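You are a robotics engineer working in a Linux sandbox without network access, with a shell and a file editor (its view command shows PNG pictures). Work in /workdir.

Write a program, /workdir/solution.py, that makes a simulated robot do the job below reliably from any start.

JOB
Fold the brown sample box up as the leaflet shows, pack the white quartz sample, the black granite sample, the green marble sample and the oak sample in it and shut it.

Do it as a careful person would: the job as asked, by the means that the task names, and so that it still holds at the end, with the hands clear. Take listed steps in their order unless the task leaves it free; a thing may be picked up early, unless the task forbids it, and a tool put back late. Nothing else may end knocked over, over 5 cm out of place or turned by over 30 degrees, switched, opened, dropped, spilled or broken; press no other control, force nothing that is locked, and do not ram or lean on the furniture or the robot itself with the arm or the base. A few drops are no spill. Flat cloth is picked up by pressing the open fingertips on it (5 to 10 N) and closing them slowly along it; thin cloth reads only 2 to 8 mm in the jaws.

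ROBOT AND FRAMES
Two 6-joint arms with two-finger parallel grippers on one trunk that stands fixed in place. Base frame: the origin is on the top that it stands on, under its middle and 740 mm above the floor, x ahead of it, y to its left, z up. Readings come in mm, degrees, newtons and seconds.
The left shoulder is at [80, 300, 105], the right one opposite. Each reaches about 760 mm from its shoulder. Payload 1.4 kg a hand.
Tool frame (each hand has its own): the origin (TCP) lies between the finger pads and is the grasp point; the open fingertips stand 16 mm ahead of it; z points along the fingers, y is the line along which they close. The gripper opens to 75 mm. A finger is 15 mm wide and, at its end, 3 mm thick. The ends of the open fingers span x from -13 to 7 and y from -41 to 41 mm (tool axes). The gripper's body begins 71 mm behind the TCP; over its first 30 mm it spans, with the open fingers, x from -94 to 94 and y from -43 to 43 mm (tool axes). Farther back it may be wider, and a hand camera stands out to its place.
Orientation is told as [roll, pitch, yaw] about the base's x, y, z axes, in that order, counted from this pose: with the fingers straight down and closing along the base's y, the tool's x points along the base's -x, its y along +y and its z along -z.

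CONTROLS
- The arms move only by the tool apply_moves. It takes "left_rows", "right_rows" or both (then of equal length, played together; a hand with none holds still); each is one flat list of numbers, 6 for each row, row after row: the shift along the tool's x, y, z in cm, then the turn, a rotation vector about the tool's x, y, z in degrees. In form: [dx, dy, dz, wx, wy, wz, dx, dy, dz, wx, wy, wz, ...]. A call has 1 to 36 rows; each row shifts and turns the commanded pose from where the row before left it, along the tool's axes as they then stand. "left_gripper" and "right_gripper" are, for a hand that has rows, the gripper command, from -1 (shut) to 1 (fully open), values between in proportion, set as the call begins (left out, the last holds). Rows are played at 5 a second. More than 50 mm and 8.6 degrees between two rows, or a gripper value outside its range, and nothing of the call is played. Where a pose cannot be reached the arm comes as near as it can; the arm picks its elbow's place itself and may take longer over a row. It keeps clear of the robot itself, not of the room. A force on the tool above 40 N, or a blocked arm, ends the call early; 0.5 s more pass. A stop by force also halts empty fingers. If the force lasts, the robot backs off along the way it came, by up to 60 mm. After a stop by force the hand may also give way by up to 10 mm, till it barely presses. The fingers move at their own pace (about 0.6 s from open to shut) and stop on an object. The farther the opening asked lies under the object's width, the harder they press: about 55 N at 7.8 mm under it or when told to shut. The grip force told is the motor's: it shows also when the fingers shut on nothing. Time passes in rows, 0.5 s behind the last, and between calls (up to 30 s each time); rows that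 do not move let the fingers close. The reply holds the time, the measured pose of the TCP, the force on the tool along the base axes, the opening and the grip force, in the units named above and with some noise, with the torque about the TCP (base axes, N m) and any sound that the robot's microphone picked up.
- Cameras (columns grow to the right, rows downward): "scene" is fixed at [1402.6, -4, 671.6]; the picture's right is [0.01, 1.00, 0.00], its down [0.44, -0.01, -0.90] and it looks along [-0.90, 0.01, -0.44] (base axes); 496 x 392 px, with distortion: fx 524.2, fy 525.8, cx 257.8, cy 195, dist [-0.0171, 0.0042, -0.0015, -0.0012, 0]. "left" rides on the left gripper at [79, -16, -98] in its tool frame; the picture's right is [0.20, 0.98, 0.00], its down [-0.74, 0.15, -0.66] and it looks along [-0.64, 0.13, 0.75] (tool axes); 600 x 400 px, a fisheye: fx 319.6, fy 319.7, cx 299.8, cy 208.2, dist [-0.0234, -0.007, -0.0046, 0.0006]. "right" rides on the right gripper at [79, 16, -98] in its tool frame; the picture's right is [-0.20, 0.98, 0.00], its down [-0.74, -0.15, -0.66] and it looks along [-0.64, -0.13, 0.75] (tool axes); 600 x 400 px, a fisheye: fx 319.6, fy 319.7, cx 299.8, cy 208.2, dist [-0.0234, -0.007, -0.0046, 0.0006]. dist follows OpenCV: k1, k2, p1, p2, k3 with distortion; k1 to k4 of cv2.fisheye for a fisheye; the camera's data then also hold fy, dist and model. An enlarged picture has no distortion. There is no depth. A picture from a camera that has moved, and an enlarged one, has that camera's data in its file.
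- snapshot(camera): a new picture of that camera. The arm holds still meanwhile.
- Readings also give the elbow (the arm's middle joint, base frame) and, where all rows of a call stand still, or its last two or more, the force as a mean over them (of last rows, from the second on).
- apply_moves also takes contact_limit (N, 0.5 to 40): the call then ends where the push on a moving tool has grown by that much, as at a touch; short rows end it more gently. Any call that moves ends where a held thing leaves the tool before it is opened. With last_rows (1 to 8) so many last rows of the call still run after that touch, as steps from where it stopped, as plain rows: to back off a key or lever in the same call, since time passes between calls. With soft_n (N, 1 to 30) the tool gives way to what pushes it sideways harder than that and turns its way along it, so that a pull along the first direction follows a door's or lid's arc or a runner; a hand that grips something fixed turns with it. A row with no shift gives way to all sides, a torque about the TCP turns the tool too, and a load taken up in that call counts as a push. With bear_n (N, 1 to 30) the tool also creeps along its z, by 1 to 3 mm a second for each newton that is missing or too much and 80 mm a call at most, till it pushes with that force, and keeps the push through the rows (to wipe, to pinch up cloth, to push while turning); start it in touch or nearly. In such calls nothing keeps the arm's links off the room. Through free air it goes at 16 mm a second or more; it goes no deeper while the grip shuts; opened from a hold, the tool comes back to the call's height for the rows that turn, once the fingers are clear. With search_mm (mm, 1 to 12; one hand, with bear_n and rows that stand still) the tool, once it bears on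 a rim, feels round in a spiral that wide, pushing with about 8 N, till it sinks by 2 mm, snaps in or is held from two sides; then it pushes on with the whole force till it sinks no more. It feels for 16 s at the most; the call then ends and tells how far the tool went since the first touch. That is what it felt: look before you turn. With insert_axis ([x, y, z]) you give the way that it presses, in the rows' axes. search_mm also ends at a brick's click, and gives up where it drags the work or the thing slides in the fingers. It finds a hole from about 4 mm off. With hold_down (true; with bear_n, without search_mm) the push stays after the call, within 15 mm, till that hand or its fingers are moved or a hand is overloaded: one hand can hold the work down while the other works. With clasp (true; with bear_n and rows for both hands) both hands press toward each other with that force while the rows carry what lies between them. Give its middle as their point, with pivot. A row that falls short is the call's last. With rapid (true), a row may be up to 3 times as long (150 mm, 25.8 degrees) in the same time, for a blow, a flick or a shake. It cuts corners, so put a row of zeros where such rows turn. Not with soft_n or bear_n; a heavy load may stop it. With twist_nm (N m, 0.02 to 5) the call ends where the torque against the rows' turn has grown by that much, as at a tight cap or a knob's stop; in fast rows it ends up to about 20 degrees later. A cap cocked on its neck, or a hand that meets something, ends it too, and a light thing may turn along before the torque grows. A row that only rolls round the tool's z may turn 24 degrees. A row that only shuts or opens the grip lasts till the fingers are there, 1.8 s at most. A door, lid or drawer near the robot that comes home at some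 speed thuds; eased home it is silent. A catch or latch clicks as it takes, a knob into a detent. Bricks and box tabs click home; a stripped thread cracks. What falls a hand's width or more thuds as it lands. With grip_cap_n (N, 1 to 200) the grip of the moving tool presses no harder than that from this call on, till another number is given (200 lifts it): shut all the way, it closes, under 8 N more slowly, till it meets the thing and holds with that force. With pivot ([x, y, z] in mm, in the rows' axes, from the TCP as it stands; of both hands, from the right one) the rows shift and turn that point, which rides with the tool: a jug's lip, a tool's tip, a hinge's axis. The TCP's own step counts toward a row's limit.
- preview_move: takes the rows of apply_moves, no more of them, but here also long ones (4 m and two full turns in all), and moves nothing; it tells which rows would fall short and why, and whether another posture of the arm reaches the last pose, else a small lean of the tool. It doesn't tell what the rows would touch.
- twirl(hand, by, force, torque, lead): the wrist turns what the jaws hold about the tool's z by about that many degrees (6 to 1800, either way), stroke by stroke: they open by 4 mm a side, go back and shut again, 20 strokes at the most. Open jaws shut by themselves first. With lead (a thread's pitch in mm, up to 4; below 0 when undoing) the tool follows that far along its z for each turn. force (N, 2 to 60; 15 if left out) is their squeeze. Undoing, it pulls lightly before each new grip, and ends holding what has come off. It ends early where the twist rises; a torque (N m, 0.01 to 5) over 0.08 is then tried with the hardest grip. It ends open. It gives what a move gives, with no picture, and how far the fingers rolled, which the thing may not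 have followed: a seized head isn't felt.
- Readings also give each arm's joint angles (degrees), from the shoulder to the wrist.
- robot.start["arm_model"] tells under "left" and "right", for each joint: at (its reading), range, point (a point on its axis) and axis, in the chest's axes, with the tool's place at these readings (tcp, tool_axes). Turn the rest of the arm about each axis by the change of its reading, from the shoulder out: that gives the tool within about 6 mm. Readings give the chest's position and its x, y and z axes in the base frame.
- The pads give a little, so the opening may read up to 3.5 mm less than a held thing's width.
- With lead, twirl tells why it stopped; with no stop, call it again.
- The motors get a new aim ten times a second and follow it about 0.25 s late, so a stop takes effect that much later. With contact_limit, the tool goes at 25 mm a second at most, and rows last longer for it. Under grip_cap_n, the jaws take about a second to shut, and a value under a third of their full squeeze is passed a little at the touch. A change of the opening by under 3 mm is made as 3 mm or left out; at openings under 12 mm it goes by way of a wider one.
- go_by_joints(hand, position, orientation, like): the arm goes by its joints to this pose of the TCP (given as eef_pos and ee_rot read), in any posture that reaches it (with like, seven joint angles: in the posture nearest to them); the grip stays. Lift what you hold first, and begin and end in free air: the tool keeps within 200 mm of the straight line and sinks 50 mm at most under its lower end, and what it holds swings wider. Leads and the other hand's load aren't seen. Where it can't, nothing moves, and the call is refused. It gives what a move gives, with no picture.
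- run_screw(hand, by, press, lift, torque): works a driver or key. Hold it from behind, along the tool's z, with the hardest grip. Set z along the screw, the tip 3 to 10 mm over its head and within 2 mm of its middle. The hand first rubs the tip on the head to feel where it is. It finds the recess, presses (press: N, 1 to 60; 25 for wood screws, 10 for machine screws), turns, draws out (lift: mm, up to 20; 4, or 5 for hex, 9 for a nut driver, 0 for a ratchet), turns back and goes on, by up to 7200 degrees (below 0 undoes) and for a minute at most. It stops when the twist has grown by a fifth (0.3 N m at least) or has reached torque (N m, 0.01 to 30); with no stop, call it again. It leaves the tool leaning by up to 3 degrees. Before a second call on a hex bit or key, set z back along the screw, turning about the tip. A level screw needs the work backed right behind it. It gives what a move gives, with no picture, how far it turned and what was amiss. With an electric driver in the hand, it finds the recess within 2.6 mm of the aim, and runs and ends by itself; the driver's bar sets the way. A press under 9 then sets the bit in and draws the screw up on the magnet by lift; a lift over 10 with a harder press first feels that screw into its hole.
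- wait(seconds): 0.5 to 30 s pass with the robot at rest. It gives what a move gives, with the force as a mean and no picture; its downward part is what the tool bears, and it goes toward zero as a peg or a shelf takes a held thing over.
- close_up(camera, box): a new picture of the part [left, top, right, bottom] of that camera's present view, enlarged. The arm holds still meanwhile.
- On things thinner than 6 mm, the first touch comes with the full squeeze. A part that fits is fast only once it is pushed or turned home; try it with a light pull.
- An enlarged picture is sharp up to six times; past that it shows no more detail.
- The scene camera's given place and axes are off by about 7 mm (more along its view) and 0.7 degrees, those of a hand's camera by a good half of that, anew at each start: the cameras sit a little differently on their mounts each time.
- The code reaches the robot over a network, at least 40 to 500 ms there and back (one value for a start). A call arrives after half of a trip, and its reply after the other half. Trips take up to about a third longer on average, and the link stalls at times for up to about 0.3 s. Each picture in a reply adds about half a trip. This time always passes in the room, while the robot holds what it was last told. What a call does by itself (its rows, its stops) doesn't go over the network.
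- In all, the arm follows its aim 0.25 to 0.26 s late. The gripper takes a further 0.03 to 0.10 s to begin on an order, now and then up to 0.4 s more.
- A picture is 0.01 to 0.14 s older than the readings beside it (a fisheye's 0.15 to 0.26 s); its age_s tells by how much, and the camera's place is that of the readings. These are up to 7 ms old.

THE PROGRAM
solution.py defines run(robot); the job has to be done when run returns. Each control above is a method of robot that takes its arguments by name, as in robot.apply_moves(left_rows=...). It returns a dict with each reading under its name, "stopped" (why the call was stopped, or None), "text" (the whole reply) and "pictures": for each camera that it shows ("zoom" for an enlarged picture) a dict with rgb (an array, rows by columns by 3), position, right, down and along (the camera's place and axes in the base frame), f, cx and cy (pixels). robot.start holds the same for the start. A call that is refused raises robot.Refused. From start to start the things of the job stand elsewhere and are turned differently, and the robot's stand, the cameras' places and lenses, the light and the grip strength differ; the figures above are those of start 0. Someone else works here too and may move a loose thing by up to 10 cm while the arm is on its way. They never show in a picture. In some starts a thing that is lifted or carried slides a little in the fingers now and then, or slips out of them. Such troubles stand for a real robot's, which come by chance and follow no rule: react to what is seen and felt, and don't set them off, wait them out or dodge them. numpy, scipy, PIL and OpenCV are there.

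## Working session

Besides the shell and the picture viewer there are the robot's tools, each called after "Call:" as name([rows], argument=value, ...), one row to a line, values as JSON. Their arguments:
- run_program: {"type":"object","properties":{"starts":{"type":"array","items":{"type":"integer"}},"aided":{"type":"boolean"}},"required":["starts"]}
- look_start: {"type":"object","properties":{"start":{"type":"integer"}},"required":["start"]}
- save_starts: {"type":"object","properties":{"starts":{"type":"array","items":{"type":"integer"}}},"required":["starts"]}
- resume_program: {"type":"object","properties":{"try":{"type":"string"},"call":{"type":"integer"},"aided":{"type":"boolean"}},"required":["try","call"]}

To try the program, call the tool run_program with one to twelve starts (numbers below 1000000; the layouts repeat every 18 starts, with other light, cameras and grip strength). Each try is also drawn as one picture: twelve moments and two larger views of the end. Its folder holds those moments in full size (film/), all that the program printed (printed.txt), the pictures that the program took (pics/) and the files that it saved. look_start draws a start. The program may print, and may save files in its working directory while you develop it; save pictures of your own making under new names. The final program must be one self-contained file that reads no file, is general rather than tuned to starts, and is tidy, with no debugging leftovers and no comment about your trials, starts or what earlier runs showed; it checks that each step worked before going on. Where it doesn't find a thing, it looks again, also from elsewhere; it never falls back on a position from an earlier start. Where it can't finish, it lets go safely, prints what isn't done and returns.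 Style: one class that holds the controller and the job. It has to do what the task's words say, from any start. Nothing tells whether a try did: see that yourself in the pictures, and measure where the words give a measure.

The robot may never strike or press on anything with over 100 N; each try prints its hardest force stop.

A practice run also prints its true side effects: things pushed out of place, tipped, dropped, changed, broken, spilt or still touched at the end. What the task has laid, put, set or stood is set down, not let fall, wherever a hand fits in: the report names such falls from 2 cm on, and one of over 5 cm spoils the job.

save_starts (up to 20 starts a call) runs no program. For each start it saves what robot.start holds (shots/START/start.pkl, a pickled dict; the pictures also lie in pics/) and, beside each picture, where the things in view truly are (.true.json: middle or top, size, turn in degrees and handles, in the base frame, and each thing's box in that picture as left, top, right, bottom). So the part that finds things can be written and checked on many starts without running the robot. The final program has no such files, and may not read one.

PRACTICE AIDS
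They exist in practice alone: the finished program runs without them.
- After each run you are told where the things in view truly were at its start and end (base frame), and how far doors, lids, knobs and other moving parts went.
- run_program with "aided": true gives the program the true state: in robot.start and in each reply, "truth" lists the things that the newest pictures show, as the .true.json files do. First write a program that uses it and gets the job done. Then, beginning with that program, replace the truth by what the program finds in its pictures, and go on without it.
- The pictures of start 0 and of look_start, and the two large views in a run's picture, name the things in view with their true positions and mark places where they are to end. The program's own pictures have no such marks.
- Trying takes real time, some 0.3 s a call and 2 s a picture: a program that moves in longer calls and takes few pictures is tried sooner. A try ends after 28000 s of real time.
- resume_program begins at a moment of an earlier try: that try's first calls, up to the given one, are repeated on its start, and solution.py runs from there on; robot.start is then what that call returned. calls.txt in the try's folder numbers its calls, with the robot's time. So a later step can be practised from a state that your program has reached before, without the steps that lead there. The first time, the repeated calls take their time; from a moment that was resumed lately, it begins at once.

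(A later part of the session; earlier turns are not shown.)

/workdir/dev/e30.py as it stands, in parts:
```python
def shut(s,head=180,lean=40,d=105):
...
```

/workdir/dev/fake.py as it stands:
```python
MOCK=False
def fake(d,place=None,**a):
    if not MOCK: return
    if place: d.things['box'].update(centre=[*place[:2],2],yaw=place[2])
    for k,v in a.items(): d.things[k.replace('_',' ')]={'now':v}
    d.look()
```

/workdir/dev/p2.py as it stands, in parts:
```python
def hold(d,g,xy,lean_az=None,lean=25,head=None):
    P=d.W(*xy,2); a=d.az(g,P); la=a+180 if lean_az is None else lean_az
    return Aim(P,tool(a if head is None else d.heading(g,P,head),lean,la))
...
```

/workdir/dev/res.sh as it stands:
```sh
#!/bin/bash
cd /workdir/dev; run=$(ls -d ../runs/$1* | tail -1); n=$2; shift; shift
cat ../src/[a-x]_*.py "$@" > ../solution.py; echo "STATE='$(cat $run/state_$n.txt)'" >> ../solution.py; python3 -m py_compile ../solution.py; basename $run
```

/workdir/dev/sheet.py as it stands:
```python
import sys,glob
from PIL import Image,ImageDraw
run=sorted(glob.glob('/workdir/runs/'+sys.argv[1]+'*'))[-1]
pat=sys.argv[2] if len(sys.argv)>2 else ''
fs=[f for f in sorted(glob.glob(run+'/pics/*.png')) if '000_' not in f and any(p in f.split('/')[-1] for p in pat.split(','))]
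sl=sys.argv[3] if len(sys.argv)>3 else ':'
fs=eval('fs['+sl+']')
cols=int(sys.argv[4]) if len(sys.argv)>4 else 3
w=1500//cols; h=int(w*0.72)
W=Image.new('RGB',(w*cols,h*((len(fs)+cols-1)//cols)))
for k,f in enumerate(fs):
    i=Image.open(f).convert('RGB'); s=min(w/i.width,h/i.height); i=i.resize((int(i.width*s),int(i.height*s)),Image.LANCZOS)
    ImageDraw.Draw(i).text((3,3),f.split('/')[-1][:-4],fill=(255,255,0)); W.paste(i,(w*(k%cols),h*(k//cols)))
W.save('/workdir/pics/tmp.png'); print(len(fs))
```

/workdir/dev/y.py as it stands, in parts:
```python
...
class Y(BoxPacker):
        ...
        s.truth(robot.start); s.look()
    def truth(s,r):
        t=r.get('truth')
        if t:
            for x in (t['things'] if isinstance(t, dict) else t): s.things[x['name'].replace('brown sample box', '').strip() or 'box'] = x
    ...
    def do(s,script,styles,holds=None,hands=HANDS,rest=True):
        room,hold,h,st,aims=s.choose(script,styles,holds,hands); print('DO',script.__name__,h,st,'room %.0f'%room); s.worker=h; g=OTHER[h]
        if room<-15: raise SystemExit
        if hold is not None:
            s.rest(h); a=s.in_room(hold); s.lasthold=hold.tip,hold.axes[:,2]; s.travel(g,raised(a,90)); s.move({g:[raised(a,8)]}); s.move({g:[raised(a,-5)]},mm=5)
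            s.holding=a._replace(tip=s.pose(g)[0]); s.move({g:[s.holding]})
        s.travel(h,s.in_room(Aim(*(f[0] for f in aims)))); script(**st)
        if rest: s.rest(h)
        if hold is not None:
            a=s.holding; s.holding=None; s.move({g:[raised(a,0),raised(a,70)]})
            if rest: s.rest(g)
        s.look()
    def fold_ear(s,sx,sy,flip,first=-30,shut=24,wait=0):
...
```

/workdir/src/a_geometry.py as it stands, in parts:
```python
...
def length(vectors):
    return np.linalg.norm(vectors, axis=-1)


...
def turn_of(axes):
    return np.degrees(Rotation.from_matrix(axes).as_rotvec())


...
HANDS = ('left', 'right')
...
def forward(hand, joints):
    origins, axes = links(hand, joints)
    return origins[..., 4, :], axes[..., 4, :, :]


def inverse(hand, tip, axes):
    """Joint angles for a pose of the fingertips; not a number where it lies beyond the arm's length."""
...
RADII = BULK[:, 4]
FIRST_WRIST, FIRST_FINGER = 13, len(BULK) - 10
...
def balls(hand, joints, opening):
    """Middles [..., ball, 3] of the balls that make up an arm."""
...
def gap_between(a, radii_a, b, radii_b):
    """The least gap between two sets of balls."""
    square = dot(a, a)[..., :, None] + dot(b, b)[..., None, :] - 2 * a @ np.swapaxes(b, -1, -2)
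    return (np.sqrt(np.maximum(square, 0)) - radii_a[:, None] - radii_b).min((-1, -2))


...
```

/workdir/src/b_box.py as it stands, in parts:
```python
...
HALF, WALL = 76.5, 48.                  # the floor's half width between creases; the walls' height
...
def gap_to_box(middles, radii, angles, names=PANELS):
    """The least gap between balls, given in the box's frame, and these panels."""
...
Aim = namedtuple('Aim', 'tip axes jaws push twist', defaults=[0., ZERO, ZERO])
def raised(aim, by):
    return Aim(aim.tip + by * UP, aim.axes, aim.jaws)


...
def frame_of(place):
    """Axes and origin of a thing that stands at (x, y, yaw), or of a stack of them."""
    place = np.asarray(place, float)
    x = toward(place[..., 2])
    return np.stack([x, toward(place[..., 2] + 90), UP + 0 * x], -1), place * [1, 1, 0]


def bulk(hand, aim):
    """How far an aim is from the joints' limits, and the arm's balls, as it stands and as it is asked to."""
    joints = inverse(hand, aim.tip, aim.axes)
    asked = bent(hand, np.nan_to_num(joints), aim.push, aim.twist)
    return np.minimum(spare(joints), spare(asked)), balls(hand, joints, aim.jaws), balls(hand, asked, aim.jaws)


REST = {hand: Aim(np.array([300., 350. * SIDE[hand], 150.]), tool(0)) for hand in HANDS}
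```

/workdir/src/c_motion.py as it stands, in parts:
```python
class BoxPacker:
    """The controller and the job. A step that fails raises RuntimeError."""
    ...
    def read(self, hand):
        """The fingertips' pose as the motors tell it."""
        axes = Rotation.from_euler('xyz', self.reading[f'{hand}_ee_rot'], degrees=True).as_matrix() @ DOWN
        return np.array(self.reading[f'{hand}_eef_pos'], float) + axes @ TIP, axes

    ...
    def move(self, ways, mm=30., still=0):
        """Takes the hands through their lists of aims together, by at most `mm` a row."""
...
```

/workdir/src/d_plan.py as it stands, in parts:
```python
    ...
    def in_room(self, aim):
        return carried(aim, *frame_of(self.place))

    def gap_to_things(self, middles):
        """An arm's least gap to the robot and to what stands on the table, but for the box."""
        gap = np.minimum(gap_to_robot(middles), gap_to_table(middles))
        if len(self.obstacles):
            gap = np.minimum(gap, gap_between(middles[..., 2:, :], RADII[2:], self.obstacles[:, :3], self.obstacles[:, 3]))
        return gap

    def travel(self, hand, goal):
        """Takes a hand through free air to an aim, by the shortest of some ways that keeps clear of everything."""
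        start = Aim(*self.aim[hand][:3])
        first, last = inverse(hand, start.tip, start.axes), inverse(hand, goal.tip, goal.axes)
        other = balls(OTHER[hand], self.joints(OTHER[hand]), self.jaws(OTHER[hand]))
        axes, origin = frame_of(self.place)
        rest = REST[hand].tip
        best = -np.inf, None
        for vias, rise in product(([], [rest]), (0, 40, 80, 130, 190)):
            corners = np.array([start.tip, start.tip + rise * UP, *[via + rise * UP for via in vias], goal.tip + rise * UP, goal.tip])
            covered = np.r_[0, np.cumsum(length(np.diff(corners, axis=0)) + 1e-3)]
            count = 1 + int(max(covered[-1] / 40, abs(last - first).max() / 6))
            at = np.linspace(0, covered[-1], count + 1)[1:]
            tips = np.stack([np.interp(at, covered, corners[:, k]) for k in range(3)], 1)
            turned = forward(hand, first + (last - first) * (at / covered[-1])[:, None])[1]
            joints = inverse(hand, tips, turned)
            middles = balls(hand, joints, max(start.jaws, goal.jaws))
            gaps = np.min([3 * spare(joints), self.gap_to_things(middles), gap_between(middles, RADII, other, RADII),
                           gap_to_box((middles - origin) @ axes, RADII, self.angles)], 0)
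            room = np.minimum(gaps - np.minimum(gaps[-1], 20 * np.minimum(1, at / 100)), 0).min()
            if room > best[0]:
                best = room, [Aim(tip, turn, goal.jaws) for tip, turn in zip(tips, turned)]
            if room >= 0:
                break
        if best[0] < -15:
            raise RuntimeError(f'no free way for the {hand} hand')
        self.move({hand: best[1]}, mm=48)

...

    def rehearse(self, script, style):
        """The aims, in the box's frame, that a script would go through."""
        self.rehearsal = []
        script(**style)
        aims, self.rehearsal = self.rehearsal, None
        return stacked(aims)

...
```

```bash
cd /workdir/dev; python3 - <<'E'
p='../src/d_plan.py'; s=open(p).read()
a=s.index('    def travel(self'); b=s.index('    def rehearse(')
s=s[:a]+'''    def ways_to(self, hand, goal):
        """Joint paths [way, step, joint] from a hand's aim to a goal, what each costs, and the arm's balls."""
        first, last, rest = (inverse(hand, aim.tip, aim.axes) for aim in (self.aim[hand], goal, REST[hand]))
        middle, swing = (first + last) / 2, np.arange(6) == 0
        paths, costs = [], []
        for via, rise in product((middle, np.where(swing, first, last), np.where(swing, last, first), rest), (0, 7, 15, 26, 40)):
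            lift = np.array([0, -rise, 0, 0, 0, 0])
            corners = np.array([first, first + lift, via + lift, last + lift, last])
            covered = np.r_[0, np.cumsum(length(np.diff(corners, axis=0)) + 1e-3)]
            paths.append(np.stack([np.interp(np.linspace(0, covered[-1], 121), covered, joint) for joint in corners.T], 1))
            costs.append(covered[-1] / 50)
        paths = np.array(paths)
        middles = balls(hand, paths[:, ::4], max(self.aim[hand].jaws, goal.jaws))
        axes, origin = frame_of(self.place)
        gaps = np.minimum(self.gap_to_things(middles), gap_to_box((middles - origin) @ axes, RADII, self.angles))
        tips = middles[:, :, FIRST_FINGER]
        wanted = np.min([gaps[:, end] + length(tips - tips[:, end]) / 5 for end in ([0], [-1])], 0).clip(max=22)
        return paths, np.array(costs) + (wanted - gaps).max(1).clip(0), middles

    def travel(self, goals):
        """Takes hands through free air to their aims, by the shortest of some ways that keep clear of everything."""
        options = {}
        for hand in HANDS:
            if hand in goals:
                options[hand] = self.ways_to(hand, goals[hand])
            else:
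                options[hand] = None, np.zeros(1), bulk(hand, self.aim[hand])[2][None, None]
        (_, left_costs, left), (_, right_costs, right) = options.values()
        gaps = np.array([gap_between(way[:, 7:], RADII[7:], right[:, :, 7:], RADII[7:]) for way in left])
        wanted = np.minimum(gaps[0, 0, [0, -1]].min() - 1, 15)
        costs = left_costs[:, None] + right_costs + 4 * (wanted - gaps.min(-1)).clip(0)
        if not costs.min() < 45:
            raise RuntimeError('there is no free way for the hands')
        chosen = dict(zip(HANDS, np.unravel_index(costs.argmin(), costs.shape)))
        poses = {hand: forward(hand, options[hand][0][chosen[hand]]) for hand in goals}
        rows = np.max([np.maximum(length(np.diff(tips, axis=0)) / 42, length(turn_of(np.swapaxes(axes[1:], 1, 2) @ axes[:-1])) / 7)
                       for tips, axes in poses.values()], 0).cumsum()
        picks = np.searchsorted(rows, np.linspace(0, rows[-1], 2 + int(rows[-1]))[1:-1]).tolist() + [119]
        self.move({hand: [Aim(tips[k + 1], axes[k + 1], goals[hand].jaws) for k in picks] for hand, (tips, axes) in poses.items()}, mm=50)

    def rest(self, *hands):
        goals = {hand: REST[hand]._replace(jaws=self.aim[hand].jaws) for hand in hands or HANDS
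                 if length(self.aim[hand].tip - REST[hand].tip) > 1}
        if goals:
            self.travel(goals)

'''+s[b:]
open(p,'w').write(s)
import re
for f in ('y.py','e27.py','e30.py'):
    s=open(f).read()
    s=s.replace("s.rest(h); a=s.in_room(hold); s.lasthold=hold.tip,hold.axes[:,2]; s.travel(g,raised(a,90));","a=s.in_room(hold); s.lasthold=hold.tip,hold.axes[:,2]; BoxPacker.travel(s,{g:raised(a,90),h:s.in_room(Aim(*(f[0] for f in aims)))});")
    s=s.replace("        s.travel(h,s.in_room(Aim(*(f[0] for f in aims)))); script(**st)\n        if rest: s.rest(h)","        else: s.travel(h,s.in_room(Aim(*(f[0] for f in aims))))\n        script(**st)")
    s=s.replace("            if rest: s.rest(g)\n","        if rest: s.rest()\n")
    s=s.replace("    def truth(s,r):","    def travel(s,h,g=None): BoxPacker.travel(s,h if g is None else {h:g})\n    def truth(s,r):")
    open(f,'w').write(s)
E
./res.sh 048 300 y.py fake.py e30.py; time python3 mock.py | grep -v '^\[\|^0'
```

```text
048_start6
DO push_wing right {'sx': -1, 'head': 180, 'lean': 0, 'to': 0} room 42
(array([ 40., 110.,   2.]), array([-0.2,  0.2, -0.9]))
DO push_wing right {'sx': 1, 'head': 0, 'lean': 15, 'to': 0} room 23
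(array([-40., 110.,   2.]), array([-0.2,  0.2, -0.9]))
DO shift_box left {'way': 1, 'lean': 20, 'to': (385, -50, 115)} room 71
DO raise_back left {'way': 1, 'lean': 50} room 5
DO shift_box left {'way': 1, 'lean': 20, 'to': (375, -25, 145)} room 71
MARK raised 353
PACK white quartz sample left 3.3868963729555954 [1, 2, 12, np.float64(1.7956321243185318)]
PACK black granite sample left 12.69660680435263 [1, 3, 0, np.float64(4.232202268117543)]
PACK green marble sample left 15.669068527910824 [1, 2, 12, np.float64(5.889689509303608)]
PACK oak sample left 15.669068527911005 [1, 2, 12, np.float64(5.889689509303668)]
MARK packed 391
44.10354121771596 right {'lean': 36}
MARK ajar 399
TUCK 42.51880098942773 [270, 50, -60, 30]
real	0m2.514s
user	0m2.462s
sys	0m0.165s
```

Call:
resume_program(try="runs/048_start6", call=300, aided=true)

```text
start 6: the program ran to its end; ended at 818 s after 116 calls; force stops 0; side effects: none; picture: runs/059_start6/film.png
truly, at the start (base frame, mm): brown sample box middle [239.0, -90.0, 2.0], turned 73.0 degrees; white quartz sample middle [400.0, 159.0, 14.0], turned -176.0 degrees; brown sample box inside top [237.0, -89.0, 3.0], turned 73.0 degrees; black granite sample middle [308.0, 244.0, 14.0], turned -176.0 degrees; green marble sample middle [321.0, 148.0, 14.0], turned -168.0 degrees; oak sample middle [388.0, 254.0, 14.0], turned -175.0 degrees; blue sample tray middle [354.0, 201.0, 6.0], turned -172.0 degrees; brown sample box left front ear middle [307.0, -216.0, 2.0], turned to -0.0 degrees (shut 90.0, open 0.0); brown sample box inner wall middle [387.0, -135.0, 2.0], turned to -0.0 degrees (shut 90.0, open 0.0); brown sample box wall top middle [361.0, -127.0, 2.0], turned to -0.0 degrees (shut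 90.0, open 0.0); brown sample box front wall middle [335.0, -119.0, 2.0], turned to -0.0 degrees (shut 90.0, open 0.0); brown sample box left side middle [209.0, -186.0, 2.0], turned to -0.0 degrees (shut 90.0, open 0.0); brown sample box right front ear middle [366.0, -24.0, 2.0], turned to -0.0 degrees (shut 90.0, open 0.0); brown sample box right side middle [268.0, 6.0, 2.0], turned to -0.0 degrees (shut 90.0, open 0.0); brown sample box left back ear middle [114.0, -157.0, 2.0], turned to 0.0 degrees (shut 90.0, open 0.0); brown sample box right back ear middle [172.0, 35.0, 2.0], turned to 0.0 degrees (shut 90.0, open 0.0)
truly, at the end (base frame, mm): brown sample box middle [374.0, -31.0, 2.0], turned 147.0 degrees; white quartz sample middle [380.0, -74.0, 13.0], turned -123.0 degrees; brown sample box inside top [373.0, -32.0, 3.0], turned 147.0 degrees; black granite sample middle [334.0, -36.0, 13.0], turned -34.0 degrees; green marble sample middle [409.0, -26.0, 13.0], turned -124.0 degrees; oak sample middle [360.0, 3.0, 13.0], turned -124.0 degrees; brown sample box lid middle [370.0, -37.0, 46.0], turned to 95.0 degrees (shut 90.0, open 0.0); brown sample box wall top middle [415.0, 31.0, 50.0], turned to 82.5 degrees (shut 90.0, open 0.0); brown sample box inner wall middle [413.0, 27.0, 27.0], turned to 96.6 degrees (shut 90.0, open 0.0); brown sample box lid flap middle [410.0, 24.0, 23.0], turned to 84.7 degrees (shut 90.0, open 0.0); brown sample box front wall middle [417.0, 33.0, 26.0], turned to 89.5 degrees (shut 90.0, open 0.0); brown sample box right lid wing middle [314.0, 3.0, 28.0], turned to 98.3 degrees (shut 90.0, open 0.0); brown sample box right side middle [311.0, 11.0, 26.0], turned to 91.0 degrees (shut 90.0, open 0.0); brown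 sample box left lid wing middle [430.0, -73.0, 28.0], turned to 98.3 degrees (shut 90.0, open 0.0); brown sample box left side middle [438.0, -73.0, 26.0], turned to 91.1 degrees (shut 90.0, open 0.0); brown sample box back wall middle [332.0, -95.0, 26.0], turned to 87.6 degrees (shut 90.0, open 0.0)
truly, parts that move: brown sample box left front ear turns from 90 (shut) to 0 (open) degrees: -0 at the start, -0 to 89.9 on the way, 89.6 at the end; brown sample box inner wall turns from 90 (shut) to 0 (open) degrees: -0 at the start, -0 to 97.6 on the way, 96.6 at the end; brown sample box wall top turns from 90 (shut) to 0 (open) degrees: -0 at the start, -0 to 83.8 on the way, 82.5 at the end; brown sample box front wall turns from 90 (shut) to 0 (open) degrees: -0 at the start, -0 to 90.4 on the way, 89.5 at the end; brown sample box left side turns from 90 (shut) to 0 (open) degrees: -0 at the start, -0 to 91.2 on the way, 91.1 at the end; brown sample box right front ear turns from 90 (shut) to 0 (open) degrees: -0 at the start, -0 to 89.9 on the way, 89.6 at the end; brown sample box right side turns from 90 (shut) to 0 (open) degrees: -0 at the start, -0 to 91.2 on the way, 91 at the end; brown sample box left back ear turns from 90 (shut) to 0 (open) degrees: 0 at the start, 0 to 90.1 on the way, 90.1 at the end
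 -180.0
PACK green marble sample left 15.215088002887292 [1, 2, 12, np.float64(5.738362667629097)]
44.3
put     l -27,-22,10 e3,0,4 F-1,-0,-1 op44 | LS=91 RS=91 BW=38 RLW=99 LLW=98 flap=58 | 376 -28 1 144 0 
[-26.6 -23.   13. ] -270.0
PACK oak sample left 15.21508800288742 [1, 2, 12, np.float64(5.73836266762914)]
44.0
put     l 30,-19,23 e-0,3,16 F-2,0,-7 op44 | LS=91 RS=91 BW=38 RLW=99 LLW=98 flap=58 | 376 -28 1 144 0 
[ 31.1 -20.7  13. ] -270.0
MARK packed 391
43.22786408916474 right {'lean': 36}
under   r -0,229,105 e-0,0,2 F0,-2,-2 op0 | LS=91 RS=91 BW=38 RLW=99 LLW=98 flap=58 | 376 -28 2 144 0 
up      r 1,82,166 e1,3,-2 F0,-1,-0 op0 | LS=91 RS=91 BW=86 lid=5 RLW=99 LLW=98 flap=58 | 376 -28 2 144 0 
shut    r 2,31,139 e2,5,-3 F-0,-1,-1 op0 | LS=91 RS=91 BW=91 lid=28 RLW=99 LLW=98 flap=58 | 376 -28 2 144 0 
shut    r 2,3,117 e2,6,-2 F-0,-1,-1 op0 | LS=91 RS=91 BW=91 lid=48 RLW=99 LLW=98 flap=58 | 376 -27 2 144 0 
shut    r 2,-16,85 e2,5,-3 F-0,-1,-1 op0 | LS=91 RS=91 BW=91 lid=69 RLW=99 LLW=98 flap=58 | 376 -27 2 144 0 
MARK ajar 399
TUCK 43.086422409929575 [225, 50, -60, 30]
ready   r 1,-15,85 e2,5,-2 F-0,-1,-1 op0 | l 31,-97,104 e1,1,1 F-0,0,-0 op0 | LS=91 RS=91 BW=91 lid=69 RLW=99 LLW=98 flap=58 | 376 -27 2 144 0 
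tuck    r 1,-16,85 e2,5,-2 F-0,-1,-1 op0 | l 31,-82,83 e1,0,-1 F-0,-0,0 op0 | LS=91 RS=91 BW=91 lid=69 RLW=99 LLW=98 flap=58 | 376 -27 2 144 0 
tuck    r 1,-16,85 e2,5,-2 F-0,-1,-1 op0 | l 31,-74,76 e1,2,-0 F-0,1,-1 op0 | LS=91 RS=91 BW=91 lid=73 RLW=99 LLW=98 flap=74 | 376 -27 2 144 0 
tuck    r 2,-14,84 e2,6,-3 F-0,-1,-1 op0 | l 33,-60,70 e3,4,-1 F-0,2,0 op0 | LS=91 RS=91 BW=91 lid=75 RLW=99 LLW=98 flap=95 | 375 -30 2 146 0 
down    r 2,-17,74 e2,9,1 F0,-3,-4 op0 | l 33,-61,58 e3,6,1 F-0,3,0 op0 | LS=91 RS=91 BW=91 lid=80 RLW=99 LLW=98 flap=97 | 374 -31 2 147 0 
out     r 1,-19,67 e1,8,-2 F0,-2,-3 op0 | l 32,-94,64 e2,3,2 F-0,-0,-0 op0 | LS=91 RS=91 BW=91 lid=84 RLW=98 LLW=98 flap=92 | 374 -31 2 147 0 
press   r 2,-22,54 e2,6,-7 F-0,-2,-2 op0 | LS=91 RS=91 BW=91 lid=91 RLW=98 LLW=98 flap=89 | 374 -31 2 147 0 
press   r 1,-23,45 e1,6,-7 F-0,-1,-3 op0 | LS=91 RS=91 BW=91 lid=94 RLW=98 LLW=98 flap=85 | 374 -31 2 147 0 
press   r 1,-22,44 e1,7,-8 F-0,-1,-6 op0 | LS=91 RS=91 BW=91 lid=95 RLW=98 LLW=98 flap=85 | 374 -31 2 147 0 
off     r 0,-29,108 e0,-0,-3 F-0,1,1 op0 | LS=91 RS=91 BW=91 lid=95 RLW=98 LLW=98 flap=85 | 374 -31 2 147 0 
later   r 0,-29,110 e0,-0,-2 F-0,0,1 op0 | LS=91 RS=91 BW=91 lid=95 RLW=98 LLW=98 flap=85 | 374 -31 2 147 0
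```

```bash
cd /workdir
python3 dev/sheet.py 059 zoom -6: 3; ls runs/059_start6/pics | head -30; cat runs/059_start6/pics/$(ls runs/059_start6/pics | grep json | tail -1)
```

```text
6
363_zoom.json
363_zoom.png
419_zoom.json
419_zoom.png
458_zoom.json
458_zoom.png
467_zoom.json
467_zoom.png
469_zoom.json
469_zoom.png
473_zoom.json
473_zoom.png
475_zoom.json
475_zoom.png
482_zoom.json
482_zoom.png
484_zoom.json
484_zoom.png
{"position": [1086.5, 95.1, 355.0], "right": [-0.1195, 0.9928, 0.0], "down": [0.2523, 0.0304, -0.9672], "along": [-0.9602, -0.1156, -0.2541], "f": 1461.8, "cx": 316.4, "cy": -17.7, "age_s": 0.065}
```

View /workdir/pics/tmp.png

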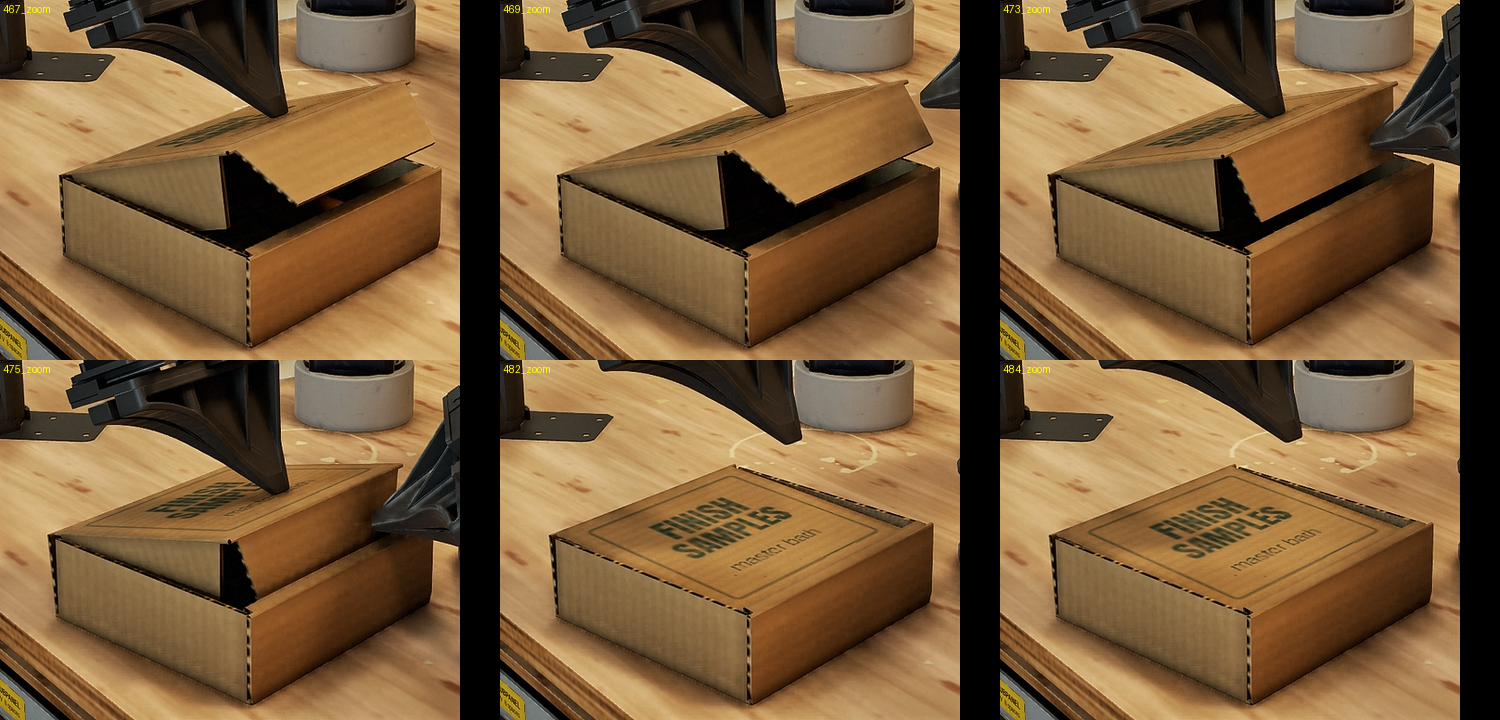

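```bash
cd /workdir; ls; ls src dev; wc -l src/*.py dev/*.py
```

```text
__pycache__
dev
pics
runs
shots
solution.py
src
start0
dev:
arm.py
arm_009_start1.pkl
arm_009_start11.pkl
blank.py
cal.py
dims.py
e1.py
e10.py
e11.py
e12.py
e13.py
e14.py
e15.py
e16.py
e17.py
e18.py
e19.py
e2.py
e20.py
e21.py
e22.py
e23.py
e24.py
e25.py
e26.py
e27.py
e28.py
e29.py
e3.py
e30.py
e4.py
e5.py
e6.py
e7.py
e8.py
e9.py
fake.py
fing.py
kin.py
lib.py
mk.sh
mock.py
mosaic.py
p1.py
p2.py
p3.py
p4.py
p5.py
probe.pkl
probe2.pkl
res.sh
sheet.py
t_arm.py
t_arm2.py
t_col.py
t_col0.py
t_col1.py
t_col2.py
t_fit.py
t_g.py
t_k.py
t_map.py
t_tip.py
t_tip2.py
t_w.py
top.py
util.py
vis.py
xp.py
y.py

src:
a_geometry.py
b_box.py
c_motion.py
d_plan.py
   188 src/a_geometry.py
   115 src/b_box.py
   106 src/c_motion.py
    97 src/d_plan.py
   147 dev/arm.py
     9 dev/blank.py
    77 dev/cal.py
    15 dev/dims.py
    30 dev/e1.py
    35 dev/e10.py
    27 dev/e11.py
    18 dev/e12.py
     6 dev/e13.py
     4 dev/e14.py
     4 dev/e15.py
     4 dev/e16.py
     9 dev/e17.py
     3 dev/e18.py
     4 dev/e19.py
    22 dev/e2.py
    10 dev/e20.py
    27 dev/e21.py
    25 dev/e22.py
    32 dev/e23.py
    13 dev/e24.py
     3 dev/e25.py
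     9 dev/e26.py
    60 dev/e27.py
    52 dev/e28.py
    56 dev/e29.py
    24 dev/e3.py
    54 dev/e30.py
    18 dev/e4.py
    22 dev/e5.py
    24 dev/e6.py
    21 dev/e7.py
    13 dev/e8.py
    27 dev/e9.py
     6 dev/fake.py
    19 dev/fing.py
    15 dev/kin.py
    97 dev/lib.py
    31 dev/mock.py
    50 dev/mosaic.py
    37 dev/p1.py
    60 dev/p2.py
    75 dev/p3.py
    42 dev/p4.py
    30 dev/p5.py
    14 dev/sheet.py
    14 dev/t_arm.py
    25 dev/t_arm2.py
    58 dev/t_col.py
    47 dev/t_col0.py
    14 dev/t_col1.py
     8 dev/t_col2.py
    18 dev/t_fit.py
     7 dev/t_g.py
    14 dev/t_k.py
    12 dev/t_map.py
    16 dev/t_tip.py
     8 dev/t_tip2.py
    24 dev/t_w.py
    18 dev/top.py
    28 dev/util.py
   106 dev/vis.py
    59 dev/xp.py
   164 dev/y.py
  2526 total
```

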